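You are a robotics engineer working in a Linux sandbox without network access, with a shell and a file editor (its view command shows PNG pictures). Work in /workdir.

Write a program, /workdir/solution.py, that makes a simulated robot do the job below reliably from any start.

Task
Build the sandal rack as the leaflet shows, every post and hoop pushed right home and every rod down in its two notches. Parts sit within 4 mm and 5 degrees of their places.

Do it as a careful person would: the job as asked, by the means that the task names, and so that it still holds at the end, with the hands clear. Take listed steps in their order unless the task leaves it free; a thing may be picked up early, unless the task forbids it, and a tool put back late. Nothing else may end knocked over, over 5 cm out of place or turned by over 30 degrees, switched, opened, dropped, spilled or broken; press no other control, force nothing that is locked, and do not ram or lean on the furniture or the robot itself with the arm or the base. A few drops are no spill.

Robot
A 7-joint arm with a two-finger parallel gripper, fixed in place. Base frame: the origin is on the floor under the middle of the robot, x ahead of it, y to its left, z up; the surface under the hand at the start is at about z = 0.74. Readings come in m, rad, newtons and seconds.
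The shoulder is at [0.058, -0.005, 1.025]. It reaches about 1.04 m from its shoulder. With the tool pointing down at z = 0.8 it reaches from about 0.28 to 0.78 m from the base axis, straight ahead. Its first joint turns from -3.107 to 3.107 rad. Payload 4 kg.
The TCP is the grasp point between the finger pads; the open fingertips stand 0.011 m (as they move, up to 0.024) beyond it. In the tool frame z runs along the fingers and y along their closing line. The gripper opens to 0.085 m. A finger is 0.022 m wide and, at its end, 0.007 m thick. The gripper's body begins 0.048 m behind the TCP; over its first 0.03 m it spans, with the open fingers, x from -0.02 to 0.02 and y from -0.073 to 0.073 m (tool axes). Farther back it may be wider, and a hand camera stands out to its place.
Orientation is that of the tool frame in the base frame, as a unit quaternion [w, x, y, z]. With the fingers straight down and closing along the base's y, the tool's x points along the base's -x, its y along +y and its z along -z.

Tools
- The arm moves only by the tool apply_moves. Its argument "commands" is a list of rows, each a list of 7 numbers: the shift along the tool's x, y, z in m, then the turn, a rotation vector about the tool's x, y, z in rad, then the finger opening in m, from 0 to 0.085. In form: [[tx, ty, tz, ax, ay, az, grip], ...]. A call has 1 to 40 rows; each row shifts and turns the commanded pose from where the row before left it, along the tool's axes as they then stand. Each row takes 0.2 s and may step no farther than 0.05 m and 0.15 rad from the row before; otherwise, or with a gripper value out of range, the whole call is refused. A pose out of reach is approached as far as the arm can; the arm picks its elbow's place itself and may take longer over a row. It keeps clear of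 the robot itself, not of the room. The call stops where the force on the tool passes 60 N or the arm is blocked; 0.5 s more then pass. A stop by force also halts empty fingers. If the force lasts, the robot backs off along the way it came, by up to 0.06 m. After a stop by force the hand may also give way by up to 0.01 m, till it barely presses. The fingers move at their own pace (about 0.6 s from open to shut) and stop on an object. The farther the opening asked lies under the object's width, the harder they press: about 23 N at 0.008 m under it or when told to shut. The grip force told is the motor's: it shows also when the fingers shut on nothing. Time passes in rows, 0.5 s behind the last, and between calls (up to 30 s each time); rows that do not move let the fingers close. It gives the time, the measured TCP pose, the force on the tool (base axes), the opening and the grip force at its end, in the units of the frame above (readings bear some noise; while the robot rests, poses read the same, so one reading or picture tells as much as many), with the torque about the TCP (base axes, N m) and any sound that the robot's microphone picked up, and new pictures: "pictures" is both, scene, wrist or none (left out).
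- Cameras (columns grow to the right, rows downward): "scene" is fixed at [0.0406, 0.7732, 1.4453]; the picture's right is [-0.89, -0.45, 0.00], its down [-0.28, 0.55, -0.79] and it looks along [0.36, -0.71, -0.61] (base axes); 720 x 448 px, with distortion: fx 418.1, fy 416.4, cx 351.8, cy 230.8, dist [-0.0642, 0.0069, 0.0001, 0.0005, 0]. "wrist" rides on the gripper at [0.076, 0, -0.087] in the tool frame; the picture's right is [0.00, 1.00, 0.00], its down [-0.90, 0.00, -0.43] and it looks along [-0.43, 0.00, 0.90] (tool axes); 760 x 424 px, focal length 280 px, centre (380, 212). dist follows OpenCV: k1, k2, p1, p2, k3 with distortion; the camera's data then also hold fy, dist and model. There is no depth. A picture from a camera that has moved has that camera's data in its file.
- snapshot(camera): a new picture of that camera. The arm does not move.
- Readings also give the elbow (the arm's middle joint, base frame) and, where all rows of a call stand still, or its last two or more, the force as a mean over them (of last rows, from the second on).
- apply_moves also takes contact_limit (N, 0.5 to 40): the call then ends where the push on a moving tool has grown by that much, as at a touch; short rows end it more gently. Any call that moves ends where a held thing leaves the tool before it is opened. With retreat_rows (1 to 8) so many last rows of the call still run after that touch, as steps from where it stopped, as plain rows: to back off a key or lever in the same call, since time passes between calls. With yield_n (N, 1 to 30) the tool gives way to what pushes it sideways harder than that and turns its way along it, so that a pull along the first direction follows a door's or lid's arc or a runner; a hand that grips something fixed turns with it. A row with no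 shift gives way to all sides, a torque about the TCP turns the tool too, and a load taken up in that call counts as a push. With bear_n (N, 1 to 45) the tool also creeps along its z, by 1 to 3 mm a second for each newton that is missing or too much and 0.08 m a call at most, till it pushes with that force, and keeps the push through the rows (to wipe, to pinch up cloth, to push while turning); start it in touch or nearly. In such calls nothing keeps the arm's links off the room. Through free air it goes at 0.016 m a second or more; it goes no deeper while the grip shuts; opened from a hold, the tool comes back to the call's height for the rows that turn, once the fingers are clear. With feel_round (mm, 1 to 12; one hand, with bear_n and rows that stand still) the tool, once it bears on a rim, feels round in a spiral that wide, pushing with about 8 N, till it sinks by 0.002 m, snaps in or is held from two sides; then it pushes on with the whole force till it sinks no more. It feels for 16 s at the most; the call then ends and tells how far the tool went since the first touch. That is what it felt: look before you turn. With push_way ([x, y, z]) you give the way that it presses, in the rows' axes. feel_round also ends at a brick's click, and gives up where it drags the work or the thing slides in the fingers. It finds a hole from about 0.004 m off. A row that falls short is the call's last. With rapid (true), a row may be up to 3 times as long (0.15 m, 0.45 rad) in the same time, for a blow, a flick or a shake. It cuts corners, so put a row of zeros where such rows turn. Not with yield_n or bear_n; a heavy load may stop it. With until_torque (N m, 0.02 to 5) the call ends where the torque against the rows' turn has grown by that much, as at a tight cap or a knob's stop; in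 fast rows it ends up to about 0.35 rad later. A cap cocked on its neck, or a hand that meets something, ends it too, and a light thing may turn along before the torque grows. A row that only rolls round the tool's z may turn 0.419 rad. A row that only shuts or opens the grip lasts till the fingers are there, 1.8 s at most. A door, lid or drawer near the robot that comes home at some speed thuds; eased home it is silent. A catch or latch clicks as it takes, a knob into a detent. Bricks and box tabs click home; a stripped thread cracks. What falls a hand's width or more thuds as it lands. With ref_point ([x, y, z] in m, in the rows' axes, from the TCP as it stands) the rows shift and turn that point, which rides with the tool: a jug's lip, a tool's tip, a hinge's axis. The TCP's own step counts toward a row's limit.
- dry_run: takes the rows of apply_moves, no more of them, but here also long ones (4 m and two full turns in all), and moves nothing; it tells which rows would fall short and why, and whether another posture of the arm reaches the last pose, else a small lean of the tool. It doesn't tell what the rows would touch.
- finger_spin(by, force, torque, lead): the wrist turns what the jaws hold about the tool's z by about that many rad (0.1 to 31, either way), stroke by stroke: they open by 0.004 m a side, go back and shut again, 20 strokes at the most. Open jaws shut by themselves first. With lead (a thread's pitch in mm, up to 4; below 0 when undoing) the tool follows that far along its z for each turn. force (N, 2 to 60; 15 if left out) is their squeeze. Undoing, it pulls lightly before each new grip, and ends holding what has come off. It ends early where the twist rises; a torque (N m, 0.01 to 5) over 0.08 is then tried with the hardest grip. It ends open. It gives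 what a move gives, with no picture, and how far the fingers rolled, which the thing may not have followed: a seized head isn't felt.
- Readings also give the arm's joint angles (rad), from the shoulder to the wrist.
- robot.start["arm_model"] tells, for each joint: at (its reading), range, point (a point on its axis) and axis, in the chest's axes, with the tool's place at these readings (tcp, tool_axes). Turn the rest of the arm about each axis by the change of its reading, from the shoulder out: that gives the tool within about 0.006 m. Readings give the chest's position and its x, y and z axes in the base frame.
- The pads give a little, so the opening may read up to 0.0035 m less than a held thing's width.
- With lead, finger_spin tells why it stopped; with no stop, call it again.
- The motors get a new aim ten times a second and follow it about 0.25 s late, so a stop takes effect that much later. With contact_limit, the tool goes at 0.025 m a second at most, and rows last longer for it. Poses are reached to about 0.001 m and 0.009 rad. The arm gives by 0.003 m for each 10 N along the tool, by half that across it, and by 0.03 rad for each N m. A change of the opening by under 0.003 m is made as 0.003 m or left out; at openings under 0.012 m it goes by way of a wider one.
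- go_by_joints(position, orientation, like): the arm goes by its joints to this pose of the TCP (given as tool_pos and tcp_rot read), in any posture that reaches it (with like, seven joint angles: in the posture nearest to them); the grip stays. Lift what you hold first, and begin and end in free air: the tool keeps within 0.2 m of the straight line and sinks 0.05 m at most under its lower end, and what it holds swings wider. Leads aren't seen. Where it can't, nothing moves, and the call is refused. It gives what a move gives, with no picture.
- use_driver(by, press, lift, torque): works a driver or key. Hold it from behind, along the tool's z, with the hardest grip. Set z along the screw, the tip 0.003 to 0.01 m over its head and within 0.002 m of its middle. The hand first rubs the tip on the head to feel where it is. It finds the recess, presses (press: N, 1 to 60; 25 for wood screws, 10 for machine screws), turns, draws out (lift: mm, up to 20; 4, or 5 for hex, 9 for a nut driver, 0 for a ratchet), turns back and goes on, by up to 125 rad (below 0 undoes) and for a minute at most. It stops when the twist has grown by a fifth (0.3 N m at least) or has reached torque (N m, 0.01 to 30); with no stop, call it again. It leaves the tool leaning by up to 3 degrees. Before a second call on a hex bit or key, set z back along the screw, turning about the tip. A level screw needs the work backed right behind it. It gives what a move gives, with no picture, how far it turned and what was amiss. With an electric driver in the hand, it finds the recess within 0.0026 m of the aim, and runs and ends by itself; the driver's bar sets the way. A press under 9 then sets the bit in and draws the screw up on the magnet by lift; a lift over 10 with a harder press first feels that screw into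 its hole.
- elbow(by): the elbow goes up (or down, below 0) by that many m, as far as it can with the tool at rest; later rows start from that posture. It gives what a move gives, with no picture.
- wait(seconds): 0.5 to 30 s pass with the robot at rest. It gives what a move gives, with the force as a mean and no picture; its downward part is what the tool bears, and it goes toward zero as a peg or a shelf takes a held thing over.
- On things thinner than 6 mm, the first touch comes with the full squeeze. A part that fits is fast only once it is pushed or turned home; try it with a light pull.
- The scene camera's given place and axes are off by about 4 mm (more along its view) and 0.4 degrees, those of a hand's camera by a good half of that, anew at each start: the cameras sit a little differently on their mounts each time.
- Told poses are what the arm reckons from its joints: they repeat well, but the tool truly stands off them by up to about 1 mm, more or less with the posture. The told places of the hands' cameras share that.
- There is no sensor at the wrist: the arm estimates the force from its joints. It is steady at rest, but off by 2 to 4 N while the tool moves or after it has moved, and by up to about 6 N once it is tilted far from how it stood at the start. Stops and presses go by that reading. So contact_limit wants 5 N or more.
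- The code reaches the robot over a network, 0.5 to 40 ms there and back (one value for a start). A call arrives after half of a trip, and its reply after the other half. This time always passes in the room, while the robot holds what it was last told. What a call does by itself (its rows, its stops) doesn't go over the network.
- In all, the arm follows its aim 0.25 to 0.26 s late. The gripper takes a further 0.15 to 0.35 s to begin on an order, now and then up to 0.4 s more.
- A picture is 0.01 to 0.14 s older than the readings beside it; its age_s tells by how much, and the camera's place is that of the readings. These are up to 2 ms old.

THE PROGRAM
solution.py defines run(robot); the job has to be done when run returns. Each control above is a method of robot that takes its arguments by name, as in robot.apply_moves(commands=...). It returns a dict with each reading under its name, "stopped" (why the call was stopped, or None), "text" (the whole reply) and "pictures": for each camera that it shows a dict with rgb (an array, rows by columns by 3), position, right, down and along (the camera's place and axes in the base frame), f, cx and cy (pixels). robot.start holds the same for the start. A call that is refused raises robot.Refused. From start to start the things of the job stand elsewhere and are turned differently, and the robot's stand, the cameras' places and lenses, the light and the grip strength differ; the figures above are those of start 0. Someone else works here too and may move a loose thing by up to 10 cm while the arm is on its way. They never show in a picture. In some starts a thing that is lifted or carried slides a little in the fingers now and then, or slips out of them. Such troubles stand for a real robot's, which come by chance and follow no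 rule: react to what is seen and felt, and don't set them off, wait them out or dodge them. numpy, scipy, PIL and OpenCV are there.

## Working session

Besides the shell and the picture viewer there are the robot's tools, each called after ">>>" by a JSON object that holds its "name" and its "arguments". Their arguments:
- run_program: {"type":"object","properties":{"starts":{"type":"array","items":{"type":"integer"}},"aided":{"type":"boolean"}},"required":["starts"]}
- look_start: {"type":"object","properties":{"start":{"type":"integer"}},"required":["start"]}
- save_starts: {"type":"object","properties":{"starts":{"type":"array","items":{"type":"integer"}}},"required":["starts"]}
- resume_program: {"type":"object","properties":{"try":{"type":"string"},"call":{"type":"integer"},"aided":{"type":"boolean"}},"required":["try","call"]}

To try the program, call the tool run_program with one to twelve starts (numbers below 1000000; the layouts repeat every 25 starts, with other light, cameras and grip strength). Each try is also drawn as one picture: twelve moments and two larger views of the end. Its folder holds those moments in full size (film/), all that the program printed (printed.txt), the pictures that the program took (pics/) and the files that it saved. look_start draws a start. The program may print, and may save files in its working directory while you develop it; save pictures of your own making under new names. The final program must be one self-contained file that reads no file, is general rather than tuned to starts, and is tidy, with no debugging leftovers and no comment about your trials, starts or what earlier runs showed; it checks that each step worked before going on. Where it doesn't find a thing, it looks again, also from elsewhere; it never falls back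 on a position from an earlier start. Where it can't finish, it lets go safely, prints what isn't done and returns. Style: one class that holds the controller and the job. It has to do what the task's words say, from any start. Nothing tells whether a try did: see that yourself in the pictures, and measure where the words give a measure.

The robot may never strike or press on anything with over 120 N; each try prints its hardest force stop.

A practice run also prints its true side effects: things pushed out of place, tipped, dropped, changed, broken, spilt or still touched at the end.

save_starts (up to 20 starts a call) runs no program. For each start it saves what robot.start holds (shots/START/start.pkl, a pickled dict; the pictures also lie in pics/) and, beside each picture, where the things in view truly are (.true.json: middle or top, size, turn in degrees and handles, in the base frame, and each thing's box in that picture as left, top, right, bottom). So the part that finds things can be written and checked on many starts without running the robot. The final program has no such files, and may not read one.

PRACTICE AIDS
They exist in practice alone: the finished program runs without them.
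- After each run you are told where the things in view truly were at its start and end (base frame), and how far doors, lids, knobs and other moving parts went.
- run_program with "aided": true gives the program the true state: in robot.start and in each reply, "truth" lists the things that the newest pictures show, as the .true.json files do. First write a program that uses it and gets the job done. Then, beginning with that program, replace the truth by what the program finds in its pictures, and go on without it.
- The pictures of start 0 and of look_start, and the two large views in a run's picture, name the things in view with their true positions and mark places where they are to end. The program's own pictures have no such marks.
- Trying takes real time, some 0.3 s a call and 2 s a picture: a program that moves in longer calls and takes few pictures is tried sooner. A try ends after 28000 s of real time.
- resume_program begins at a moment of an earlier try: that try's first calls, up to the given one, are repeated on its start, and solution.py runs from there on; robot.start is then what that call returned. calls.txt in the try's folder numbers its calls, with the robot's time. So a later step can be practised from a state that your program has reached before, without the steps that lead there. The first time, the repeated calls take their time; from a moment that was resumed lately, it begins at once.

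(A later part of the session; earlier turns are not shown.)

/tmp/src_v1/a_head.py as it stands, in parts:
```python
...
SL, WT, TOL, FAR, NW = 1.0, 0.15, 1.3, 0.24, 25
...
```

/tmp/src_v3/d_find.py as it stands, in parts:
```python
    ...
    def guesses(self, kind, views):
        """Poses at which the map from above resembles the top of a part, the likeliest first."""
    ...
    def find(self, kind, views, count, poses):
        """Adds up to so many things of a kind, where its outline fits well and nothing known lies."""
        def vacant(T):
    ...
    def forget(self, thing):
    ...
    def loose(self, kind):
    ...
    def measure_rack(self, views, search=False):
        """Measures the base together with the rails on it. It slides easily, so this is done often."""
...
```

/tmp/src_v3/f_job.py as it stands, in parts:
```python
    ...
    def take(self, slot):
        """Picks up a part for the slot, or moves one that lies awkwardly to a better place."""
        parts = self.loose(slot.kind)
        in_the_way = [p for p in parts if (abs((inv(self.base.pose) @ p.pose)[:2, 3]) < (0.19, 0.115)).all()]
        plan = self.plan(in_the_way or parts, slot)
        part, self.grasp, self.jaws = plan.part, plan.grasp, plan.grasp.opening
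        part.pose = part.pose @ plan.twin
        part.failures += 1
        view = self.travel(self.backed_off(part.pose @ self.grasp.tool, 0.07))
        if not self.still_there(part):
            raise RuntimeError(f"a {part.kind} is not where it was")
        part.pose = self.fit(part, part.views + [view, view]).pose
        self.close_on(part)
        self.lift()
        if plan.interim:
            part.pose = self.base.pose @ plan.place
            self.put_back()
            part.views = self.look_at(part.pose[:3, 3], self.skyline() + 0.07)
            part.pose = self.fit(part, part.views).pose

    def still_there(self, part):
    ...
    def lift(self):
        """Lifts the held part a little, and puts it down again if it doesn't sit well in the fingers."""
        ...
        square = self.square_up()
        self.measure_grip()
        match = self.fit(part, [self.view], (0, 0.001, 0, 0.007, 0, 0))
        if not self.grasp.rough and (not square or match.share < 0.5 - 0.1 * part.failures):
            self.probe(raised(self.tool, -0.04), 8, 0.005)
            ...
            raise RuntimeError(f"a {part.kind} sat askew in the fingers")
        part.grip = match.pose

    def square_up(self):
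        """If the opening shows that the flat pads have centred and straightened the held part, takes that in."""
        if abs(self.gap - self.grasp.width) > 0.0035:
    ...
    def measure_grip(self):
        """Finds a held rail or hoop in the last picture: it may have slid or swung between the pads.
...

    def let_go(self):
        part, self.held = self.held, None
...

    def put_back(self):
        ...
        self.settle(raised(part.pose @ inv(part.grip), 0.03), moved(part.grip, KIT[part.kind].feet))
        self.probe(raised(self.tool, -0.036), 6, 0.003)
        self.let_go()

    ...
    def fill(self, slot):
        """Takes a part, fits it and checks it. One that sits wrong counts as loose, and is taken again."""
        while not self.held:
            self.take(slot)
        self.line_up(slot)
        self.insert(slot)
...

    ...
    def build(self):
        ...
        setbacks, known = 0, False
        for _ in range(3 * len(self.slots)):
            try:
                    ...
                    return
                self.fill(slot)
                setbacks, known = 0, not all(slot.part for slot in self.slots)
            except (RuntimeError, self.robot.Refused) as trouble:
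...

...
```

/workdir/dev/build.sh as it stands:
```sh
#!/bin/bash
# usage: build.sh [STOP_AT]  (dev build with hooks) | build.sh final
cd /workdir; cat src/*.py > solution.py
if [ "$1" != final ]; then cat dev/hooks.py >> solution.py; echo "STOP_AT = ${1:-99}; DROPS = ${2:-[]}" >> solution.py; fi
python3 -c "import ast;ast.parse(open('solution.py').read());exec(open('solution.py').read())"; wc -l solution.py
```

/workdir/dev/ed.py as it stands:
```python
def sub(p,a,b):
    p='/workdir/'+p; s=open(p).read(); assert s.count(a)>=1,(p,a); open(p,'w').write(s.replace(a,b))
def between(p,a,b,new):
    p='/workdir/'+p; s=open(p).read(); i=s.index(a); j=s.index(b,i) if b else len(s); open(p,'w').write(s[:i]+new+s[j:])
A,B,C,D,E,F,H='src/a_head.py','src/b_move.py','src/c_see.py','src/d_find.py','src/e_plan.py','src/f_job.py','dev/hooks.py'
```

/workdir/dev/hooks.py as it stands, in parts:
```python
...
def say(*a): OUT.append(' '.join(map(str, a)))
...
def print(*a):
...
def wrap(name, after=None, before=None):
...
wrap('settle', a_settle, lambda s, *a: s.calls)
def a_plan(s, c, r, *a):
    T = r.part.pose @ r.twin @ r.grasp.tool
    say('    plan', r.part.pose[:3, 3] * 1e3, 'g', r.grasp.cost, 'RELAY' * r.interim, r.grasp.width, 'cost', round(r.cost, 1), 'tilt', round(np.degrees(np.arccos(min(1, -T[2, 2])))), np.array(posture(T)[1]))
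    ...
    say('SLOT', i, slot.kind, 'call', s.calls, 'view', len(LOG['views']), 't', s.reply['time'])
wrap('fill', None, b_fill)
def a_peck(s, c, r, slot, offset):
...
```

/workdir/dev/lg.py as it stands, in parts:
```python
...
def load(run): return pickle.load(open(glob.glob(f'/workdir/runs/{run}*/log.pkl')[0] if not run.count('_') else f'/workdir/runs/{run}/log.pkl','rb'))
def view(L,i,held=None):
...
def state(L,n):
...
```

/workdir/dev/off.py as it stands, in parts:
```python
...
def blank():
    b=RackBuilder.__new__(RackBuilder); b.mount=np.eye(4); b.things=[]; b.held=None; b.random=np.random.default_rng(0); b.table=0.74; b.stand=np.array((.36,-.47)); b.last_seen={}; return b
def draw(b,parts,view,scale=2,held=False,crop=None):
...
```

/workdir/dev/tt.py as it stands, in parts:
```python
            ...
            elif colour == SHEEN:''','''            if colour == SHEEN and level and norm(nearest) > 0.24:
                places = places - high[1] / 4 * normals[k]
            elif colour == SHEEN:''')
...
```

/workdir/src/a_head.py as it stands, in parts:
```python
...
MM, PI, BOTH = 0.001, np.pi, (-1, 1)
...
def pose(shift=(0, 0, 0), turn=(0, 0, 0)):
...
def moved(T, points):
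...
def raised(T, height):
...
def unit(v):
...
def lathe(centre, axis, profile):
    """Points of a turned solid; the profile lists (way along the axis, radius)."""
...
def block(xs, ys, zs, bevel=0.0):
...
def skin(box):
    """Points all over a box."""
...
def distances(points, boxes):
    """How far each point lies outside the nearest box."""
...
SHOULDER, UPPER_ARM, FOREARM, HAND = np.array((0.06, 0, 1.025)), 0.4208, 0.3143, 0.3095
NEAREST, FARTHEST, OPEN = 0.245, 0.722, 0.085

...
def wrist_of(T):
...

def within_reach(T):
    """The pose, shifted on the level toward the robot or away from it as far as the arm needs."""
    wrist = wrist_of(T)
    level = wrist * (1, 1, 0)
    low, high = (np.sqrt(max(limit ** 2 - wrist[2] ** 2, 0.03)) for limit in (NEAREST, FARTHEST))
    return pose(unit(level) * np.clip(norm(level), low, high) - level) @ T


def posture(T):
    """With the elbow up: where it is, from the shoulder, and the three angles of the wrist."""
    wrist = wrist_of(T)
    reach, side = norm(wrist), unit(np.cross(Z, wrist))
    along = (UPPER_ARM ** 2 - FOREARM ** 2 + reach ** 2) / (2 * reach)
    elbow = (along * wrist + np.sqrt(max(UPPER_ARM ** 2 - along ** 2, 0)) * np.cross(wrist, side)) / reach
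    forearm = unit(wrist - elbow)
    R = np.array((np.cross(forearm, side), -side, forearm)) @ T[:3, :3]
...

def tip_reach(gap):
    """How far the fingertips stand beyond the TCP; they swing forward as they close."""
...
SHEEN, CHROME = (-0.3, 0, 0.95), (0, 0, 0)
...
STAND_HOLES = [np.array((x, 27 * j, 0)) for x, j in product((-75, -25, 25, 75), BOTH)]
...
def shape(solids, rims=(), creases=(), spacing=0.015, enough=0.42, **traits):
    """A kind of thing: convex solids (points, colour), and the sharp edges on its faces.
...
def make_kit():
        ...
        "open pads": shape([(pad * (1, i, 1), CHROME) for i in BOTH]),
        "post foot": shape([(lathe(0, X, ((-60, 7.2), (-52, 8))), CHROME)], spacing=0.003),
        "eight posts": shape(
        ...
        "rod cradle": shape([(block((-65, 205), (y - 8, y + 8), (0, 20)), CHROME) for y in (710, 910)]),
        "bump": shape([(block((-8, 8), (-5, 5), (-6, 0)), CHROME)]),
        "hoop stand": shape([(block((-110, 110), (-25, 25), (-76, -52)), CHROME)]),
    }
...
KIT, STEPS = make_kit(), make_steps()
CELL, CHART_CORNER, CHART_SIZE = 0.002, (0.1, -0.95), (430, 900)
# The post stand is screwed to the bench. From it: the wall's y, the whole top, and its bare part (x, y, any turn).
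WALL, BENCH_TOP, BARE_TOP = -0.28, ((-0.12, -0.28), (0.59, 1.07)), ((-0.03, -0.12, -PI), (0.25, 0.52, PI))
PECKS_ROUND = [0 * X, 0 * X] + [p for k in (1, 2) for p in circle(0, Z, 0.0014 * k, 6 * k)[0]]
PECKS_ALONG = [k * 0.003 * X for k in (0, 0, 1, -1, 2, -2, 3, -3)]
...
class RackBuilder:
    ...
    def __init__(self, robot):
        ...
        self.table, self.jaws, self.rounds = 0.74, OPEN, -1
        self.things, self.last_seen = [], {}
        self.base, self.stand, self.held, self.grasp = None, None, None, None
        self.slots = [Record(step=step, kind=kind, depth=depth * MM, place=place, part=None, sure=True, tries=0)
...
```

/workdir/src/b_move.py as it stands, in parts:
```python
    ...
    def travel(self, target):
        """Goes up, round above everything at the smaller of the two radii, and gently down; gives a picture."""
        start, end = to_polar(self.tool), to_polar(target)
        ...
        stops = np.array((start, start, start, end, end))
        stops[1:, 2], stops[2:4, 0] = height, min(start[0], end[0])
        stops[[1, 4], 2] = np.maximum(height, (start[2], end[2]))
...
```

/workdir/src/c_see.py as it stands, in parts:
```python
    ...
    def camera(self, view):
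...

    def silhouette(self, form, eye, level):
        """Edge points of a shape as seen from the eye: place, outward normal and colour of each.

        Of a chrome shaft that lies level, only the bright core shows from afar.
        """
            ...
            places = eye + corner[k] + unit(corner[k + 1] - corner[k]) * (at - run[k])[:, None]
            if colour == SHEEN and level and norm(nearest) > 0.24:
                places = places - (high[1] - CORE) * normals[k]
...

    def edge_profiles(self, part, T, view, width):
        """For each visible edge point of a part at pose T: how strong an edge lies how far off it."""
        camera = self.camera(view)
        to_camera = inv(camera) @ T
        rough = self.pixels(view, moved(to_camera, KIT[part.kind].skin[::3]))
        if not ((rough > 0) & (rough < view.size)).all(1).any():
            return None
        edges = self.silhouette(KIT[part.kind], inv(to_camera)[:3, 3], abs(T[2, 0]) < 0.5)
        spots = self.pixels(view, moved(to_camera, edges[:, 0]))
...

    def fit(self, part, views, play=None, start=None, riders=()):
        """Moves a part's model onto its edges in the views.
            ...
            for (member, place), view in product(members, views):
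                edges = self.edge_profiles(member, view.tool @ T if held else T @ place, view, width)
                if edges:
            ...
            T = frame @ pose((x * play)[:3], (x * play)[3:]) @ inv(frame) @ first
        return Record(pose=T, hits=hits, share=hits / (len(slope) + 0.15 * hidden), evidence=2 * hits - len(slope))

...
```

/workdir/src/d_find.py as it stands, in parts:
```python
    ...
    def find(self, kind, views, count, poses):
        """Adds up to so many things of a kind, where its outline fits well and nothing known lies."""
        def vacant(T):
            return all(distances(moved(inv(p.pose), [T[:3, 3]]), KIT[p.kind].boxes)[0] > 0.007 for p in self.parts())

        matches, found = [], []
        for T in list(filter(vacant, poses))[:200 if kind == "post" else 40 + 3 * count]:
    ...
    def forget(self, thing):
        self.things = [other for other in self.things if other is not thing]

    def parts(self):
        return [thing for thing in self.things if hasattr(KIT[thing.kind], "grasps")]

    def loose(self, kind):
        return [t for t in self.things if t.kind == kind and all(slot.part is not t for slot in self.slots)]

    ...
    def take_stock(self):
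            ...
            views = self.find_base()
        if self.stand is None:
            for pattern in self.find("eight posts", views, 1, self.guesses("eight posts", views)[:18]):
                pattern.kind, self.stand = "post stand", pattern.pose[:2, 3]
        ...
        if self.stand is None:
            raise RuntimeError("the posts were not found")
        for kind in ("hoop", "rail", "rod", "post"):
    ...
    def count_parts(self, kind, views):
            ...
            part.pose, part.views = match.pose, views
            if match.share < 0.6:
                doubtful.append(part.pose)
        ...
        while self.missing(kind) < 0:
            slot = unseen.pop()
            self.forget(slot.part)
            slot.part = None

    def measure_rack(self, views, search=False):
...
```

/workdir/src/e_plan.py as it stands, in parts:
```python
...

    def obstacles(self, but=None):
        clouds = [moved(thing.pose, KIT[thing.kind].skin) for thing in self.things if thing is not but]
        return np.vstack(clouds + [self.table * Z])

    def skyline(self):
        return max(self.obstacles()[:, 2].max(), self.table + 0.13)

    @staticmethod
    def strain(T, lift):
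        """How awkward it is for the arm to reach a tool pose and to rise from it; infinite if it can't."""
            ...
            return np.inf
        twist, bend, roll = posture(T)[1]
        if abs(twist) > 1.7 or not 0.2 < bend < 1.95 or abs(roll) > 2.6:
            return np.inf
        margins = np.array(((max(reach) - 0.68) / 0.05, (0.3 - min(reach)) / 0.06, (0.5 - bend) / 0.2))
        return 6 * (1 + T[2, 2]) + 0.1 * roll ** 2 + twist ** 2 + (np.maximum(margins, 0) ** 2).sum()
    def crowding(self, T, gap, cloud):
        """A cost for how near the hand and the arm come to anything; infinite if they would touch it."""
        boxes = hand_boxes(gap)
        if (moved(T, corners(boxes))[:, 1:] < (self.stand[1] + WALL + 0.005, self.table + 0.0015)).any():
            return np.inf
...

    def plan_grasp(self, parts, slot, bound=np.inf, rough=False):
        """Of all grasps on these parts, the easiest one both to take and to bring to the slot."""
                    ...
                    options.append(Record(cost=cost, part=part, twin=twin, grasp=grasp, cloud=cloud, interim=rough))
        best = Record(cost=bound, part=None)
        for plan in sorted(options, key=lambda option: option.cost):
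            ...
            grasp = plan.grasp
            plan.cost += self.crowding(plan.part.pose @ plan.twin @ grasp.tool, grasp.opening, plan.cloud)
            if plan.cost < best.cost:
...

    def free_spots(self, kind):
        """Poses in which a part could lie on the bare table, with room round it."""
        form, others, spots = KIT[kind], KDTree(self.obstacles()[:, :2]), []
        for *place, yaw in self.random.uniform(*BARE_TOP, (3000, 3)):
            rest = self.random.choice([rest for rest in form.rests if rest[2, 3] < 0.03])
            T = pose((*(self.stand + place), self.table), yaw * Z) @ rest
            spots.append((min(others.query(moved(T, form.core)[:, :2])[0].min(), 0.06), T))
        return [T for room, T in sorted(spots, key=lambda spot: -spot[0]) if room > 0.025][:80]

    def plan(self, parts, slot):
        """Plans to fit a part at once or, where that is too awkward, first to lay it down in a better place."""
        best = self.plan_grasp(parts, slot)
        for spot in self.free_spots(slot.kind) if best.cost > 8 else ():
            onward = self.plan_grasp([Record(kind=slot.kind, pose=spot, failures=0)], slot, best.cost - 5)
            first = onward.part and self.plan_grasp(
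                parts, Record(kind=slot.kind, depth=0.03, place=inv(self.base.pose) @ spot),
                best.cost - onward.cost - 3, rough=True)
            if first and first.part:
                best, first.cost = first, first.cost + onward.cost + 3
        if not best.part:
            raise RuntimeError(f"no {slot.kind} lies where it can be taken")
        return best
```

View /workdir/pics/a.png

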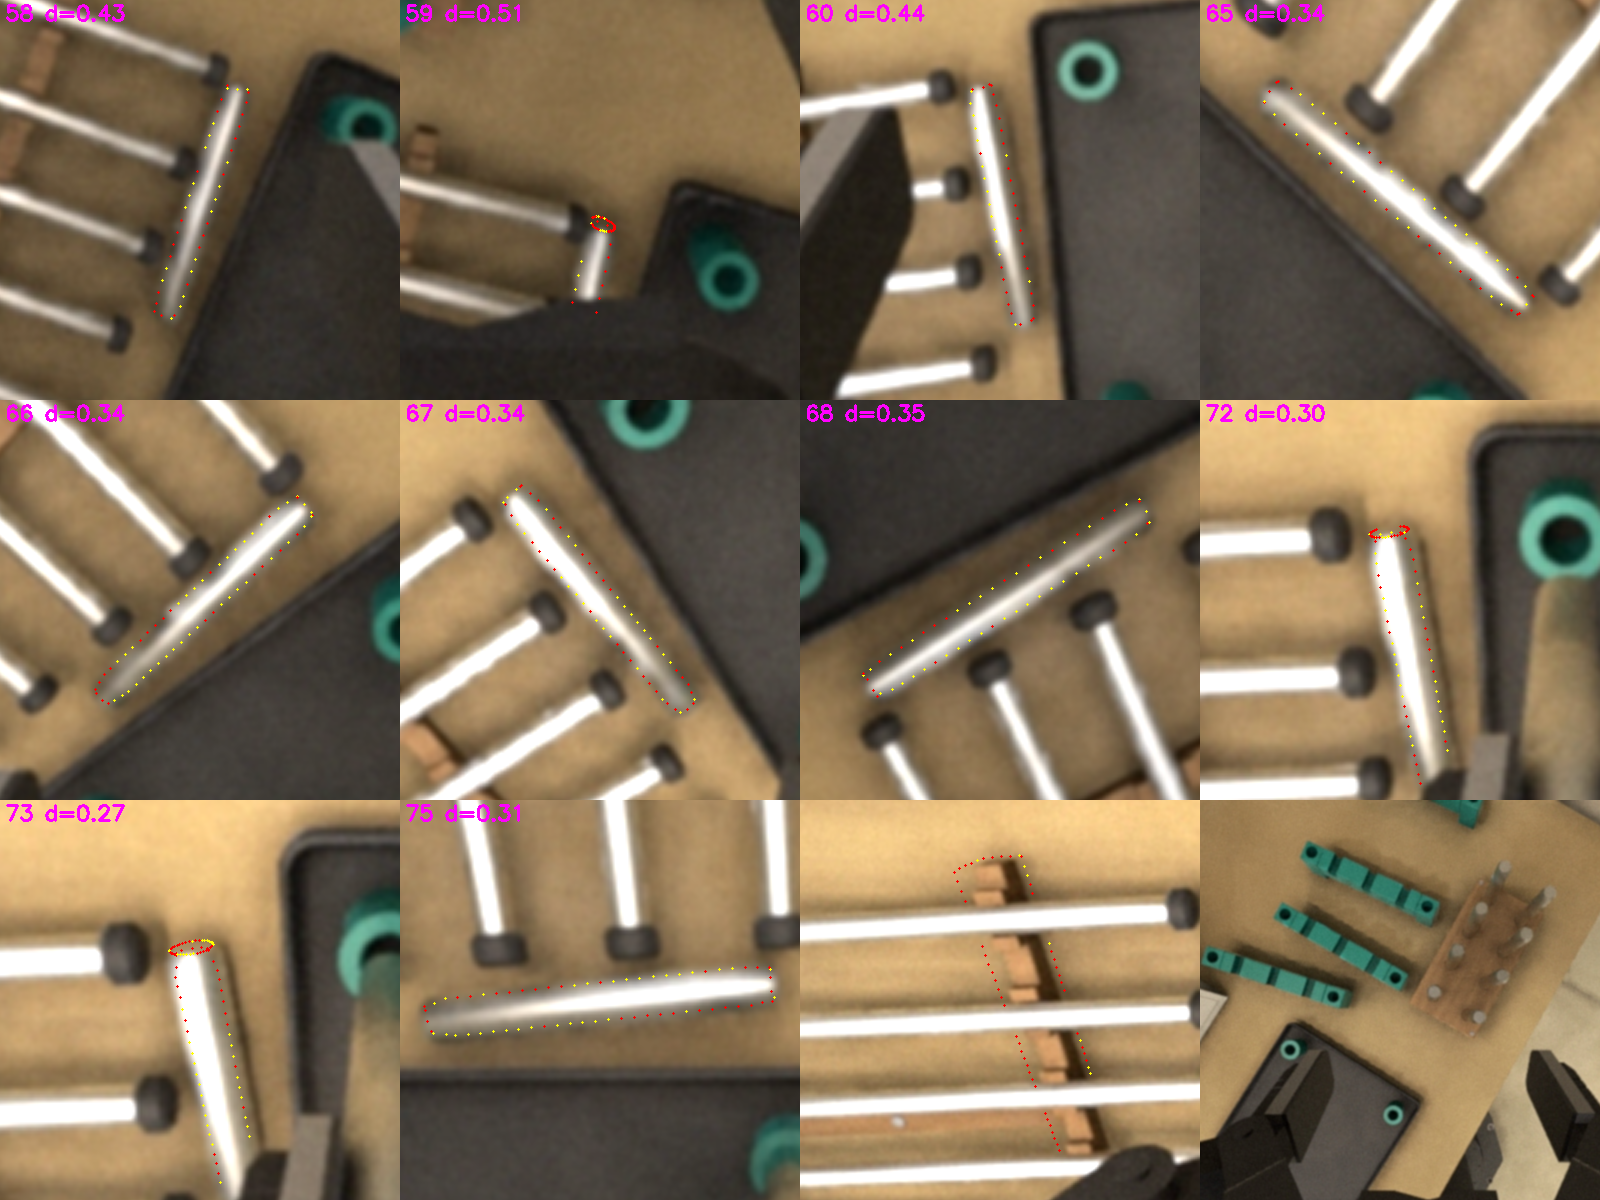

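```bash
cd /workdir/dev; sed -i 's|places = places - high\[1\] / 4 \* normals\[k\]|places = places - (high[1] - CORE) * normals[k]|' ../src/c_see.py; cat t22.py | head -20; cat > t27.py <<'E'
from lg import *
import off
L=load('018_start11')
for n,ids in ((76,range(57,69)),(76,range(57,65)),(184,range(146,154)),(199,range(154,166)),(232,range(180,188)),(247,range(192,200)),(76,[72]),(76,[73]),(76,[75])):
    b,p,V,F=state(L,n); b.things=[t for t in b.things if not(t.kind=='post' and t.pose[2,3]<.77)]; V=[view(L,i) for i in ids]; o=[]
    for off.CORE in (.004,.0045,.005,.0055,.006):
        p=Record(kind='post',pose=pose((.433,.045,.750),np.radians(2)*Z)); m=b.fit(p,V); m=b.fit(p,V,start=m.pose)
        o.append(f'{((m.pose[:3,3]-(.431,.043,.748))*1e3).round().astype(int)} {m.share:.2f} {m.hits}')
    print(ids,' | '.join(o))
E
python3 t27.py
```

```text
from lg import *
for run,kind,n0,place in (('014_start16','post',38,(.5735,.0166,1.0)),('013_start16','rail',None,(.6,0,1)),('013_start0','rod',58,(.375,.278,.95))):
    L=load(run)
    ns=[n for n,f in enumerate(L['fits']) if f['kind']=='hoop' and len(f['views'])==8]; b,p,V,F=state(L,ns[0]); b.things.append(p)
    b.things=[t for t in b.things if t.kind!=kind or b.fit(t,V).share>0.6 or kind=='post' and b.fit(t,V).evidence>-10]
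    if kind=='rod': b.forget(min((t for t in b.things if t.kind=='rod'),key=lambda t:abs(t.pose[0,3]-.37)))
    t=time.time(); P=b.rummage(kind,V,np.array(place)); print(run,F['views'],sum(x.kind==kind for x in b.things),round(time.time()-t))
    R=[(i,b.fit(Record(kind=kind,pose=T),V)) for i,T in enumerate(P)]
    for i,m in sorted(R,key=lambda r:-r[1].share)[:4]: print('  ',i,m.pose[:3,3]*1e3,m.pose[2,:3],round(m.share,2),m.hits)
    print([ (t['centre'],t['tilt']) for v in F['views'] for t in L['views'][v]['truth'] if t['name'].endswith(kind) and t['tilt']>3][:1])
range(57, 69) [3 2 4] 0.72 288 | [2 2 3] 0.70 276 | [1 2 0] 0.60 232 | [ 0  2 -2] 0.57 218 | [0 1 0] 0.56 216
range(57, 65) [4 2 3] 0.63 106 | [2 2 3] 0.60 98 | [1 2 0] 0.54 85 | [ 1  2 -1] 0.52 82 | [ 0  2 -2] 0.50 79
range(146, 154) [3 2 3] 0.70 42 | [3 1 2] 0.73 44 | [3 0 2] 0.48 29 | [ 1 -1  2] 0.51 30 | [ 3 -1  1] 0.45 27
range(154, 166) [3 2 5] 0.76 234 | [3 2 4] 0.75 233 | [2 2 2] 0.72 222 | [ 1  1 -1] 0.60 184 | [-5  1  0] 0.49 151
range(180, 188) [3 2 3] 0.67 41 | [2 2 3] 0.68 41 | [2 2 2] 0.71 42 | [3 1 2] 0.43 26 | [2 0 1] 0.42 25
range(192, 200) [-3  1  4] 0.54 77 | [-3  2  4] 0.56 78 | [-3  2  4] 0.53 74 | [-3  3  4] 0.49 69 | [-4 -1  2] 0.42 56
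[72] [-2  3  3] 0.53 49 | [0 4 1] 0.54 42 | [0 3 1] 0.50 39 | [1 1 2] 0.47 36 | [1 0 2] 0.55 44
[73] [1 2 3] 0.33 30 | [ 2 -1  0] 0.62 58 | [ 5 -3  0] 0.59 56 | [ 3 -1  0] 0.64 60 | [-2 -4  3] 0.43 39
[75] [4 2 0] 0.83 52 | [4 2 1] 0.54 34 | [2 0 2] 0.48 30 | [2 0 3] 0.70 45 | [ 2 -1  2] 0.78 49
```

```bash
cd /workdir/dev; cat > tt.py <<'E'
from ed import *
sub(C,"def silhouette(self, form, eye, level):","def silhouette(self, form, eye, up):")
sub(C,"colour == SHEEN and level and","colour == SHEEN and abs(up[0]) < 0.5 and")
sub(C,"norm(nearest) > 0.24","norm(nearest) > FAR")
sub(C,"places - (high[1] - CORE) * normals[k]","places + high[1] * (UP * up - INSET * normals[k])")
sub(C,"inv(to_camera)[:3, 3], abs(T[2, 0]) < 0.5)","inv(to_camera)[:3, 3], T[2, :3])")
E
python3 tt.py; cat > t27.py <<'E'
from lg import *
import off
off.FAR=.24
PAR=((0,.25),(.2,.25),(.3,.35),(.4,.35),(.4,.45),(.5,.5))
L=load('018_start11')
for n,ids in ((76,range(57,69)),(76,range(57,65)),(184,range(146,154)),(199,range(154,166)),(247,range(192,200))):
    b,p,V,F=state(L,n); b.things=[t for t in b.things if not(t.kind=='post' and t.pose[2,3]<.77)]; V=[view(L,i) for i in ids]; o=[]
    for off.UP,off.INSET in PAR:
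        p=Record(kind='post',pose=pose((.433,.045,.750),np.radians(2)*Z)); m=b.fit(p,V); m=b.fit(p,V,start=m.pose)
        o.append(f'{((m.pose[:3,3]-(.431,.043,.748))*1e3).round().astype(int)} {m.share:.2f}')
    print(ids,' | '.join(o))
for run in ('018_start11','018_start4','018_start6','018_start7','018_start12','018_start15','014_start2','014_start8'):
    L=load(run); b,p,V,F=state(L,5); V=[view(L,i) for i in range(1,9)]; o=[]
    TT=np.array(list({tuple(t['centre']) for i in range(1,9) for t in L['views'][i]['truth'] if 'rod' in t['name']}))
    for off.UP,off.INSET in PAR:
        R=[]
        for p in b.things:
            if p.kind=='rod':
                m=b.fit(p,V); e=min((m.pose[:3,3]-TT)*1e3,key=norm)
                if norm(e)<20: R.append([*e,m.share])
        R=np.array(R); o.append(f'x{R[:,0].mean():4.1f} z{R[:,2].mean():4.1f}±{R[:,2].std():.1f} {R[:,3].mean():.2f}/{R[:,3].min():.2f}')
    print(run[4:],' | '.join(o))
E
python3 t27.py
```

```text
range(57, 69) [0 1 0] 0.56 | [ 0  1 -1] 0.55 | [ 1  2 -4] 0.59 | [ 1  2 -4] 0.59 | [ 2  2 -1] 0.73 | [3 2 0] 0.72
range(57, 65) [ 1  2 -1] 0.49 | [2 4 1] 0.43 | [ 1  2 -3] 0.54 | [ 0  2 -3] 0.53 | [ 2  2 -1] 0.64 | [ 3  2 -1] 0.66
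range(146, 154) [ 1 -1  2] 0.53 | [ 2 -1  2] 0.44 | [3 0 1] 0.50 | [2 0 1] 0.51 | [3 1 2] 0.67 | [0 1 3] 0.78
range(154, 166) [-5  1 -2] 0.50 | [-4  1  2] 0.45 | [ 1  1 -2] 0.64 | [ 0  2 -2] 0.65 | [2 2 1] 0.76 | [1 2 0] 0.77
range(192, 200) [-3  3  4] 0.42 | [-3  1  5] 0.41 | [-4  3  2] 0.53 | [-4  3  1] 0.47 | [-5  2  1] 0.58 | [-5  1  0] 0.54
start11 x-0.6 z-2.7±0.0 0.72/0.72 | x-0.4 z-2.6±0.1 0.76/0.75 | x-0.3 z-2.4±0.0 0.80/0.78 | x-0.3 z-2.3±0.2 0.83/0.82 | x-0.1 z-1.7±0.0 0.85/0.85 | x-0.1 z-1.9±0.1 0.84/0.84
start4 x 0.2 z-2.1±0.8 0.71/0.67 | x 0.1 z-2.3±0.6 0.72/0.67 | x 0.2 z-1.5±0.8 0.78/0.70 | x 0.2 z-1.6±0.5 0.80/0.73 | x 0.5 z-0.9±0.4 0.83/0.75 | x 0.7 z-0.9±0.3 0.85/0.77
start6 x-1.0 z-2.5±1.1 0.71/0.70 | x-1.1 z-2.6±0.9 0.69/0.66 | x-0.8 z-2.5±1.0 0.75/0.71 | x-1.0 z-2.3±0.7 0.79/0.72 | x-0.8 z-1.7±0.6 0.83/0.79 | x-0.7 z-1.3±0.5 0.86/0.82
start7 x-0.7 z-1.8±0.3 0.74/0.70 | x-0.6 z-2.2±0.6 0.72/0.69 | x-0.7 z-1.9±0.5 0.79/0.71 | x-0.9 z-1.8±0.3 0.81/0.75 | x-0.8 z-1.2±0.2 0.89/0.79 | x-0.7 z-0.9±0.2 0.91/0.84
start12 x 0.1 z-2.1±0.6 0.72/0.65 | x-0.2 z-2.1±0.7 0.70/0.65 | x-0.0 z-1.7±0.7 0.81/0.75 | x-0.1 z-1.7±0.6 0.80/0.75 | x 0.4 z-1.3±0.6 0.90/0.85 | x 0.7 z-1.2±0.6 0.91/0.86
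start15 x-0.0 z-1.5±0.4 0.73/0.68 | x-0.2 z-1.5±0.3 0.73/0.65 | x-0.1 z-1.2±0.5 0.78/0.73 | x-0.1 z-1.2±0.3 0.77/0.73 | x 0.3 z-0.8±0.2 0.81/0.77 | x 0.5 z-0.8±0.2 0.83/0.80
start2 x-1.4 z-2.4±1.2 0.75/0.67 | x-1.6 z-2.5±1.4 0.75/0.71 | x-1.4 z-2.4±1.1 0.81/0.74 | x-1.5 z-2.4±1.2 0.82/0.76 | x-1.2 z-1.9±0.7 0.88/0.82 | x-1.1 z-1.4±0.3 0.89/0.82
start8 x 0.6 z-2.1±0.2 0.74/0.71 | x 0.5 z-2.1±0.2 0.74/0.71 | x 0.6 z-2.0±0.2 0.82/0.79 | x 0.5 z-2.0±0.2 0.83/0.80 | x 0.7 z-1.7±0.0 0.92/0.88 | x 0.9 z-1.4±0.0 0.94/0.92
```

```bash
cd /workdir/dev; cat > t28.py <<'E'
from lg import *
import off
off.UP=off.INSET=.5
S={}
for run in ('018_start11','018_start4','018_start6','018_start7','018_start12','018_start15'):
    L=load(run)
    for n,F in enumerate(L['fits']):
        if F['kind']!='rod' or F['held'] or len(F['views'])==8: continue
        z=F['start'][2,3]; what='refine' if len(F['views'])>8 else 'still' if z<.8 else 'inspect'
        if what=='inspect' and L['fits'][n-1]['kind']=='rod': continue
        b,p,V,F=state(L,n); p.pose=F['start']
        TT=np.array(list({tuple(t['centre']) for i in F['views'][-1:] for t in L['views'][i]['truth'] if 'rod' in t['name']})+[(0,0,0)])
        for off.FAR in (.24,.17,0):
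            m=b.fit(p,V,F['play']); e=min((m.pose[:3,3]-TT)*1e3,key=norm)@m.pose[:3,:3]
            e=[e[0],np.cross(Z,m.pose[:3,0])@m.pose[:3,:3]@e,m.pose[2,:3]@e] if norm(e)<20 else [np.nan]*3
            S.setdefault((what,off.FAR),[]).append([*e,m.share])
for k in sorted(S): R=np.array(S[k]); print(k,len(R),np.isfinite(R[:,0]).sum(),np.nanmean(R,0),np.nanstd(R,0),R[:,3].min().round(2))
E
python3 t28.py
```

```text
('inspect', 0) 28 13 [ 0.46  1.22 -0.76  0.65] [2.05 1.34 0.85 0.09] 0.48
('inspect', 0.17) 28 13 [-0.61  0.35  0.65  0.7 ] [1.53 0.17 2.54 0.06] 0.58
('inspect', 0.24) 28 13 [-0.03  0.27  0.7   0.78] [1.21 0.25 0.85 0.07] 0.58
('refine', 0) 36 21 [-0.14 -0.38 -0.9   0.78] [0.5  0.53 0.54 0.05] 0.61
('refine', 0.17) 36 21 [-0.24 -0.34 -0.84  0.87] [0.57 0.48 0.42 0.03] 0.78
('refine', 0.24) 36 21 [-0.2  -0.32 -0.83  0.87] [0.6  0.51 0.41 0.04] 0.78
('still', 0) 64 34 [-0.21 -0.79 -1.23  0.55] [0.7  0.97 0.53 0.15] 0.26
('still', 0.17) 64 34 [-0.22 -0.31 -0.88  0.87] [0.71 0.63 0.83 0.06] 0.59
('still', 0.24) 64 34 [-0.22 -0.37 -0.87  0.86] [0.71 0.66 0.83 0.07] 0.58
```

```bash
cd /workdir/dev; cat > tt.py <<'E'
from ed import *
sub(C,"norm(nearest) > FAR","norm(nearest) > 0.24")
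sub(C,"places + high[1] * (UP * up - INSET * normals[k])","places + high[1] * (up - normals[k]) / 2")
sub(C,"Of a chrome shaft that lies level, only the bright core shows from afar.","Of a chrome shaft that lies level, only the bright stripe along its top shows from afar.")
E
python3 tt.py; cat > t25.py <<'E'
from lg import *
KIT['both']=shape([(lathe(0,X,((-60,7.2),(-52,8))),CHROME),(lathe(0,X,((-53,8),(52,8),(60,6.2))),CHROME)],[(60*X,X,6.2,CHROME)])
KIT['post foot']=shape([(lathe(0,X,((-60,7.2),(-52,8))),CHROME)],spacing=0.003)
S={}
for run in sys.argv[1:]:
    L=load(run)
    for n,F in enumerate(L['fits']):
        if not(F['kind']=='post' and F['held']): continue
        b,p,V,F=state(L,n); i=F['views'][0]; k=1
        while i+k<len(L['views']) and L['views'][i+k]['held']: k+=1
        if k<3: continue
        o=[]
        for kind,play in(('post',(0,.001,0,.007,0,0)),('post foot',(0,0.0005,0,.007,.02,0)),('both',(0,.001,0,.007,.02,0))):
            r=[]
            for j in (i,i+2):
                b.held=Record(kind=kind,grip=F['start']); v=view(L,j,b.held); m=b.fit(b.held,[v],play)
                e=(moved(m.pose,[-.06*X])-moved(b.held.grip,[-.06*X]))[0]*1e3; r+=[e[0],e[1],m.share]
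            S.setdefault(kind,[]).append(r+[k]); o.append(np.round(r,1))
        if k>3: print(run,i,k,*o)
for k,R in S.items(): R=np.array(R); G=R[R[:,6]==3]; print(k,len(G),G.mean(0),G.std(0),'range',G[:,0].min().round(1),G[:,0].max().round(1),'diff',(G[:,:2]-G[:,3:5]).std(0),G[:,2].min().round(2))
E
python3 t25.py 018_start11 018_start6 018_start12 018_start15 018_start4 018_start7 014_start{0,1,2,5,8,9,13,16}
```

```text
018_start11 29 28 [0.  0.1 0.6 0.  0.4 0.8] [ 3.8  1.2  0.8 -2.6  0.5  0.7] [-2.7  0.8  0.8 -2.1  0.5  0.8]
018_start11 78 4 [ 0.  -0.2  0.9  0.  -0.1  0.8] [-1.3 -0.1  0.6 -1.3  0.   0.7] [-1.3 -0.2  0.8 -1.3 -0.1  0.7]
018_start6 52 4 [0.  0.4 0.6 0.  0.3 0.5] [3.  0.4 0.6 5.8 0.1 0.7] [-0.3  0.5  0.6 -0.1  0.3  0.6]
018_start12 22 4 [ 0.  -0.8  0.7  0.  -0.7  0.7] [ 2.4 -0.7  0.7  2.3 -0.6  0.8] [ 2.  -0.8  0.8  2.3 -0.5  0.8]
014_start1 85 6 [ 0.   0.4  0.6  0.  -0.6  0.5] [ 2.1 -0.2  0.7 -3.8 -0.1  0.6] [ 2.2 -0.   0.8 -3.7 -0.2  0.6]
014_start1 109 4 [ 0.  -0.1  0.8  0.  -0.2  0.9] [-1.7  0.1  0.6 -2.  -0.1  0.7] [-1.8  0.2  0.8 -2.  -0.   0.8]
014_start13 15 4 [0.  0.4 0.8 0.  0.3 0.7] [2.5 0.4 0.6 2.2 0.  0.7] [1.1 0.4 0.9 2.1 0.2 0.8]
014_start13 92 4 [ 0.  -0.3  0.7  0.  -0.2  0.7] [ 3.2 -0.4  0.7  4.5 -0.6  0.8] [ 1.4 -0.3  0.7  1.9 -0.2  0.8]
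post 103 [ 0.   -0.    0.79  0.    0.02  0.77  3.  ] [0.   0.36 0.07 0.   0.3  0.08 0.  ] range 0.0 0.0 diff [0.   0.25] 0.59
post foot 103 [ 0.02 -0.01  0.64  0.07 -0.01  0.69  3.  ] [1.03 0.36 0.06 1.28 0.28 0.06 0.  ] range -2.6 3.8 diff [1.08 0.27] 0.24
both 103 [-0.12 -0.01  0.82  0.03  0.01  0.8   3.  ] [0.89 0.37 0.06 1.04 0.27 0.06 0.  ] range -2.5 2.0 diff [0.72 0.23] 0.64
```

```bash
cd /workdir/dev; cat > t25.py <<'E'
from lg import *
KIT['both']=shape([(lathe(0,X,((-62.5,6.2),(-54,8))),CHROME),(lathe(0,X,((-55,8),(52,8),(60,6.2))),CHROME)],[(60*X,X,6.2,CHROME)])
KIT['foot']=shape([(lathe(0,X,((-62.5,6.2),(-54,8))),CHROME)],spacing=0.003)
KIT['leg']=shape([(lathe(0,X,((-62.5,6.2),(-54,8),(-25,8))),CHROME)],spacing=0.003)
S={}
for run in sys.argv[1:]:
    L=load(run)
    for n,F in enumerate(L['fits']):
        if not(F['kind']=='post' and F['held']): continue
        b,p,V,F=state(L,n); i=F['views'][0]; k=1
        while i+k<len(L['views']) and L['views'][i+k]['held']: k+=1
        if k<3: continue
        o=[]
        for kind,play in(('foot',(0,0.0005,0,.005,.015,0)),('leg',(0,0.0005,0,.005,.015,0)),('both',(0,.001,0,.007,.015,0))):
            r=[]
            for j in (i,i+2):
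                b.held=Record(kind=kind,grip=F['start']); v=view(L,j,b.held); m=b.fit(b.held,[v],play)
                e=(moved(m.pose,[-.06*X])-moved(b.held.grip,[-.06*X]))[0]*1e3; r+=[e[0],e[1],m.share]
            S.setdefault(kind,[]).append(r+[k]); o.append(np.round(r,1))
        if k>3 or max(abs(r[0]-r[3]) for r in o)>1: print(run,i,k,*o)
for k,R in S.items(): R=np.array(R); G=R[R[:,6]==3]; print(k,len(G),G.mean(0),G.std(0),'range',G[:,0].min().round(1),G[:,0].max().round(1),'diff',(G[:,:2]-G[:,3:5]).std(0),G[:,2].min().round(2))
E
python3 t25.py 018_start11 018_start6 018_start12 018_start15 018_start4 018_start7 014_start{0,1,2,5,8,9,13,16}
```

```text
018_start11 29 28 [-2.3  0.8  0.7 -2.4  0.2  0.6] [-2.3  0.8  0.8 -2.4  0.2  0.7] [-2.1  0.8  0.8 -2.   0.4  0.8]
018_start11 78 4 [-0.8 -0.2  0.6 -1.1 -0.   0.7] [-0.8 -0.1  0.8 -1.1 -0.   0.7] [-0.5 -0.2  0.8 -0.9 -0.1  0.8]
018_start11 134 3 [ 0.4 -0.   0.5  0.1 -0.1  0.5] [-1.7  0.1  0.7  0.1  0.6  0.5] [ 0.1 -0.   0.7  0.2  0.5  0.6]
018_start6 52 4 [1.2 0.4 0.5 6.  0.1 0.8] [0.2 0.4 0.7 0.7 0.2 0.6] [-0.2  0.5  0.6 -0.   0.3  0.5]
018_start12 22 4 [ 2.5 -0.8  0.6  2.4 -0.2  0.7] [ 2.5 -0.8  0.8  2.4 -0.4  0.8] [ 2.3 -0.8  0.8  2.4 -0.4  0.8]
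018_start12 115 3 [-0.7 -0.8  0.7  2.2  1.2  0.5] [-0.8 -0.6  0.9 -0.5 -0.7  0.6] [-0.6 -0.7  0.7 -0.6 -0.8  0.6]
014_start0 105 3 [ 1.4 -0.5  0.7  3.8 -0.9  0.7] [ 1.3 -0.4  0.8  1.1 -0.5  0.8] [ 1.2 -0.5  0.9  1.  -0.5  0.9]
014_start1 85 6 [ 2.9 -0.1  0.7 -3.4  0.2  0.5] [-3.4 -0.1  0.8 -3.4 -0.1  0.8] [ 2.9  0.1  0.8 -3.1 -0.2  0.6]
014_start1 109 4 [-1.4  0.2  0.7 -1.6 -0.3  0.7] [-1.5  0.2  0.8 -1.8 -0.   0.8] [-1.3  0.2  0.8 -1.3 -0.1  0.9]
014_start13 15 4 [2.6 0.3 0.6 2.4 0.2 0.6] [2.6 0.3 0.8 2.3 0.3 0.6] [2.3 0.4 0.8 2.3 0.4 0.8]
014_start13 92 4 [ 3.3 -0.3  0.7  4.6 -0.5  0.8] [ 3.2 -0.3  0.8  2.6 -0.2  0.8] [ 1.2 -0.3  0.7  2.4 -0.2  0.8]
foot 103 [ 0.37 -0.02  0.68  0.36 -0.01  0.68  3.  ] [0.93 0.37 0.07 0.98 0.29 0.05 0.  ] range -2.1 3.3 diff [0.42 0.29] 0.22
leg 103 [ 0.22 -0.01  0.8   0.21  0.01  0.77  3.  ] [0.96 0.35 0.06 0.9  0.27 0.06 0.  ] range -2.1 3.2 diff [0.28 0.19] 0.46
both 103 [ 0.4  -0.01  0.85  0.4  -0.    0.82  3.  ] [0.86 0.38 0.06 0.87 0.28 0.06 0.  ] range -1.9 2.9 diff [0.25 0.22] 0.66
```

```bash
cd /workdir/dev; cat > tt.py <<'E'
from ed import *
sub(A,'''"post foot": shape([(lathe(0, X, ((-60, 7.2), (-52, 8))), CHROME)], spacing=0.003),''',
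 '''"post end": shape([(lathe(0, X, ((-62.5, 6.2), (-54, 8), (-25, 8))), CHROME)], spacing=0.003),''')
sub(A,'''        "bump": shape([(block((-8, 8), (-5, 5), (-6, 0)), CHROME)]),\n''','')
sub(A,"NEAREST, FARTHEST, OPEN = 0.245, 0.722, 0.085","NEAREST, FARTHEST, MOST_BEND, OPEN = 0.245, 0.722, 1.98, 0.085")
between(A,"def within_reach(T):","def posture(T):","")
sub(A,"def tip_reach(gap):",'''def within_reach(T):
    """The pose, shifted on the level toward the robot or away from it, and leant, as far as the arm needs."""
    for _ in range(30):
        wrist = wrist_of(T)
        level = wrist * (1, 1, 0)
        low, high = (np.sqrt(max(limit ** 2 - wrist[2] ** 2, 0.03)) for limit in (NEAREST, FARTHEST))
        T = pose(unit(level) * np.clip(norm(level), low, high) - level) @ T
        elbow, (_, bend, _) = posture(T)
        if bend < MOST_BEND:
            break
        T = T @ pose(turn=0.02 * unit(np.cross(Z, (wrist_of(T) - elbow) @ T[:3, :3])))
    return T


def tip_reach(gap):''')
sub(A,"PECKS_ROUND =","CRADLE = [pose((x, 0.81, 0.018), PI / 2 * Z) for x in np.linspace(-0.042, 0.183, 6)]\nPECKS_ROUND =")
sub(A,"From it: the wall's y, the whole top, and its bare part (x, y, any turn).","From it: the wall, the top, its bare part (any turn), the rods' notches.")
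sub(B,"round above everything at the smaller of the two radii, and","round above everything at a moderate radius, and")
sub(B,"height, min(start[0], end[0])","height, np.median((start[0], end[0], 0.45))")
sub(B,"self.things, self.last_seen = [], {}","self.things, self.last_seen, self.missed = [], {}, []")
sub(B,"self.base, self.stand, self.held","self.base, self.bench, self.held")
# fit
sub(C,"def edge_profiles(self, part, T, view, width):","def edge_profiles(self, part, T, view, width, outline=None):")
sub(C,'''        camera = self.camera(view)
        to_camera''','''        camera, form = self.camera(view), KIT[outline or part.kind]
        to_camera''')
sub(C,"KIT[part.kind].skin[::3]","form.skin[::3]")
sub(C,"self.silhouette(KIT[part.kind],","self.silhouette(form,")
sub(C,"start=None, riders=()):","start=None, riders=(), outline=None):")
sub(C,"T @ place, view, width)","T @ place, view, width, outline)")
sub(C,'''        return Record(pose=T, hits=hits,''','''        if not held:
            lowest = min(moved(T, points)[:, 2].min() for points, _ in KIT[part.kind].solids)
            T = raised(T, max(self.table - lowest, 0))
        return Record(pose=T, hits=hits,''')
# find
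sub(D,'''        def vacant(T):
''','''        def vacant(T):
            if self.bench and distances(moved(inv(self.bench.pose), [T[:3, 3]])[:, :2], np.array([BENCH_TOP]))[0]:
                return False
''')
sub(D,'''        self.things = [other for other in self.things if other is not thing]
''','''        self.things = [other for other in self.things if other is not thing]
        for slot in self.slots:
            if slot.part is thing:
                slot.part = None
''')
sub(D,'''            slot = unseen.pop()
            self.forget(slot.part)
            slot.part = None
''','''            self.forget(unseen.pop().part)
''')
sub(D,'''    def loose(self, kind):
        return [t for t in self.things if t.kind == kind and all(slot.part is not t for slot in self.slots)]''',
'''    def loose(self, kind=None):
        return [p for p in self.parts() if kind in (None, p.kind) and all(slot.part is not p for slot in self.slots)]''')
between(D,"        if self.stand is None:\n            for pattern",'''            raise RuntimeError("the posts were''','''        if not self.bench:
            for pattern in self.find("eight posts", views, 1, self.guesses("eight posts", views)[:18]):
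                pattern.kind, self.bench = "post stand", Record(kind="rod cradle", pose=pose(pattern.pose[:3, 3]))
                self.things.append(self.bench)
                self.find("post", views, 8, [pattern.pose @ pose(MM * c) @ KIT["post"].rests[0] for c in STAND_HOLES])
        if not self.bench:
''')
sub(D,"if match.share < 0.6:","if match.share < 0.57:")
# plan
between(E,"    def obstacles(self","    def skyline",'''    def obstacles(self, but=None):
        """Points on all things, and under the high ones too, since the hand comes from above."""
        clouds = [moved(thing.pose, KIT[thing.kind].skin) for thing in self.things if thing is not but]
        cloud = np.vstack(clouds + [self.table * Z])
        under = np.vstack([cloud[k::7] - 0.04 * k * Z for k in range(1, 8)])
        return np.vstack([cloud, under[under[:, 2] > self.table]])

''')
between(E,"        twist, bend, roll = posture(T)[1]","        margins =",'''        twist, bend, roll = posture(T)[1]
        if abs(twist) > 1.7 or not 0.2 < bend < MOST_BEND - 1.5 * lift or abs(roll) > 2.6:
            return np.inf
''')
sub(E,"self.stand[1] + WALL + 0.005","self.bench.pose[1, 3] + WALL")
sub(A,"BARE_TOP = -0.28,","BARE_TOP = -0.275,")
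between(E,"    def plan_grasp(self",'''        best = Record(cost=bound''','''    def covered(self, part):
        """Whether a rod lies over a part, so that it can't be lifted."""
        rods = [moved(rod.pose, KIT["rod"].core) for rod in self.things if rod.kind == "rod" and rod is not part]
        ways = np.reshape(rods, (-1, 1, 3)) - moved(part.pose, KIT[part.kind].core)
        return ((norm(ways[..., :2], axis=2) < 0.016) & (ways[..., 2] > 0.008)).any()

    def misgiving(self, T):
        """A cost for a grasp that is like one that has missed before."""
        marks = (0.02 * Z, 0.1 * (X - Z))
        return sum(3 * np.exp(-norm(moved(T - other, marks), axis=1) / (0.015, 0.05)).sum() for other in self.missed)

    def plan_grasp(self, parts, slot, bound=np.inf, rough=False):
        """Of all grasps on these parts, the easiest one both to take and to bring to the slot."""
        options = []
        for part in parts:
            cloud = self.obstacles(but=part)
            for twin, grasp in product(KIT[part.kind].twins, KIT[part.kind].grasps):
                if grasp.cost < bound and (rough or not grasp.rough):
                    tool = part.pose @ twin @ grasp.tool
                    options.append(Record(cost=grasp.cost + part.failures + self.strain(tool, 0.14), part=part,
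                                          twin=twin, grasp=grasp, tool=tool, cloud=cloud, interim=rough))
''')
sub(E,"self.crowding(plan.part.pose @ plan.twin @ grasp.tool, grasp.opening, plan.cloud)","self.crowding(plan.tool, grasp.opening, plan.cloud) + self.misgiving(plan.tool)")
between(E,"    def free_spots(self",None,'''    def free_spots(self, kind):
        """Poses in which a part could rest on the bare table, or a rod in the cradle, with room round it."""
        others, spots = KDTree(self.obstacles(but=self.bench)[:, :2]), CRADLE
        if kind != "rod":
            rests = KIT[kind].rests[1:] if kind == "hoop" else KIT[kind].rests
            spots = [pose((x, y, 0), yaw * Z) @ self.random.choice(rests)
                     for x, y, yaw in self.random.uniform(*BARE_TOP, (3000, 3))]
        spots = self.bench.pose @ spots
        room = np.minimum([others.query(moved(T, KIT[kind].core)[:, :2])[0].min() for T in spots], 0.08)
        return [spots[k] for k in np.argsort(-room)[:80] if room[k] > 0.025]

    def plan(self, parts, slot, at_once=True):
        """Plans to fit a part at once or, where that is too awkward, first to lay it down in a better place."""
        parts = [part for part in parts if not self.covered(part)]
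        best = self.plan_grasp(parts if at_once else [], slot)
        for spot in self.free_spots(slot.kind) if parts and best.cost > 9 else ():
            onward = self.plan_grasp([Record(kind=slot.kind, pose=spot, failures=0)], slot, best.cost - 5)
            first = onward.part and self.plan_grasp(
                parts, Record(kind=slot.kind, depth=0.03, place=inv(self.base.pose) @ spot),
                best.cost - onward.cost - 3, rough=True)
            if first and first.part:
                best, first.cost = first, first.cost + onward.cost + 3
        return best if best.part else None

    def plans(self, slot):
        """What could be done next, the most urgent first.

        What has fallen into the rack comes out, if need be after the rods over it. Then goes what lies
        close to the rack, before that grows higher.
        """
        def within(margin, part):
            return (abs((inv(self.base.pose) @ part.pose)[:2, 3]) - margin < (0.19, 0.115)).all()

        filled = [other for other in self.slots if other.part]
        rails = max((other.step for other in filled if other.kind == "rail"), default=0)
        rods = [other for other in filled if other.kind == "rod" and other.step > rails]
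        for part in self.loose():
            if within(0, part) and part.failures < 6:
                own = next(other for other in self.slots if other.kind == part.kind and not other.part)
                yield self.plan([part], own, at_once=own is slot)
                part.failures += 1
                for rod in sorted(rods, key=lambda rod: norm((rod.part.pose - part.pose)[:2, 3])):
                    yield self.plan([rod.part], rod, at_once=False)
        parts = self.loose(slot.kind)
        yield self.plan([part for part in parts if within(0.07, part) and part.failures < 2], slot)
        yield self.plan(parts, slot)
''')
between(F,"        parts = self.loose(slot.kind)\n","        part, self.grasp, self.jaws",'''        plan = next(filter(None, self.plans(slot)), None)
        if not plan:
            raise RuntimeError(f"no {slot.kind} lies where it can be taken")
''')
sub(F,'''        part.failures += 1
''','''        part.failures += 1
        self.missed.append(plan.tool)
''')
sub(F,'''        self.lift()
''','''        self.missed.pop()
        self.lift()
''')
sub(F,'''            part.pose = self.fit(part, part.views).pose
''','''            part.pose, part.failures = self.fit(part, part.views).pose, 0
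''')
sub(F,'''        part.grip = match.pose

    def square_up''','''        part.grip = match.pose
        self.measure_swing()

    def square_up''')
sub(F,'''    def let_go(self):''','''    def measure_swing(self):
        """Finds from its lower end how far a held post has swung between the pads; its slide must be known."""
        if self.held.kind == "post":
            match = self.fit(self.held, [self.view], (0, 0.0005, 0, 0.005, 0.015, 0), outline="post end")
            if match.share > 0.55:
                self.held.grip = match.pose

    def let_go(self):''')
sub(F,'''            self.measure_grip()
            self.measure_rack([self.view])''','''            self.measure_grip()
            self.measure_swing()
            self.measure_rack([self.view])''')
sub(F,"raised(self.tool, -0.036), 6","raised(self.tool, -0.042), 6")
sub(F,'''        """Takes a part, fits it and checks it. One that sits wrong counts as loose, and is taken again."""
        while not self.held:
            self.take(slot)
''','''        """Fits the held part and checks it. One that sits wrong counts as loose, and is taken again."""
''')
sub(F,'''                self.fill(slot)
''','''                if not self.held:
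                    self.take(slot)
                if self.held:
                    self.fill(slot)
''')
sub(F,"range(3 * len(self.slots))","range(4 * len(self.slots))")
# hooks
sub(H,"start=None, riders=()","start=None, riders=(), outline=None")
sub(H,"def a_plan(s, c, r, *a):\n","def a_plan(s, c, r, *a, **k):\n    if not r: return a[0] and say('    noplan', [(p.pose[:3, 3] * 1e3).round().tolist() for p in a[0]])\n")
sub(H,"wrap('fill', None, b_fill)","wrap('take', None, b_fill)")
sub('dev/off.py',"b.stand=np.array((.36,-.47));","b.bench=Record(kind='rod cradle',pose=pose((.36,-.47,.74))); b.missed=[]; b.slots=[];")
E
python3 tt.py; ./build.sh; sed -n '/def build/,/def finish/p' ../src/f_job.py
```

```text
1303 solution.py
    def build(self):
        """Fills slot after slot. At the start, after a setback and at the end it looks at everything anew."""
        setbacks, known = 0, False
        for _ in range(3 * len(self.slots)):
            try:
                if not self.base or setbacks > 1 or abs(self.twist) > 0.9:
                    self.unfold()
                if self.held and setbacks > 1:
                    self.put_back()
                if not known:
                    self.take_stock()
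                slot = next((slot for slot in self.slots if not slot.part), None)
                if not slot:
                    return
                self.fill(slot)
                setbacks, known = 0, not all(slot.part for slot in self.slots)
            except (RuntimeError, self.robot.Refused) as trouble:
                print(f"Setback: {trouble}.")
                setbacks, known = setbacks + 1, False
                if setbacks > 6:
                    return

    def finish(self):Traceback (most recent call last):
  File "/workdir/dev/tt.py", line 26, in <module>
    sub(B,"self.things, self.last_seen = [], {}","self.things, self.last_seen, self.missed = [], {}, []")
    ~~~^^^^^^^^^^^^^^^^^^^^^^^^^^^^^^^^^^^^^^^^^^^^^^^^^^^^^^^^^^^^^^^^^^^^^^^^^^^^^^^^^^^^^^^^^^^^^^^^^^
  File "/workdir/dev/ed.py", line 2, in sub
    p='/workdir/'+p; s=open(p).read(); assert s.count(a)>=1,(p,a); open(p,'w').write(s.replace(a,b))
                                              ^^^^^^^^^^^^^
AssertionError: ('/workdir/src/b_move.py', 'self.things, self.last_seen = [], {}')
```

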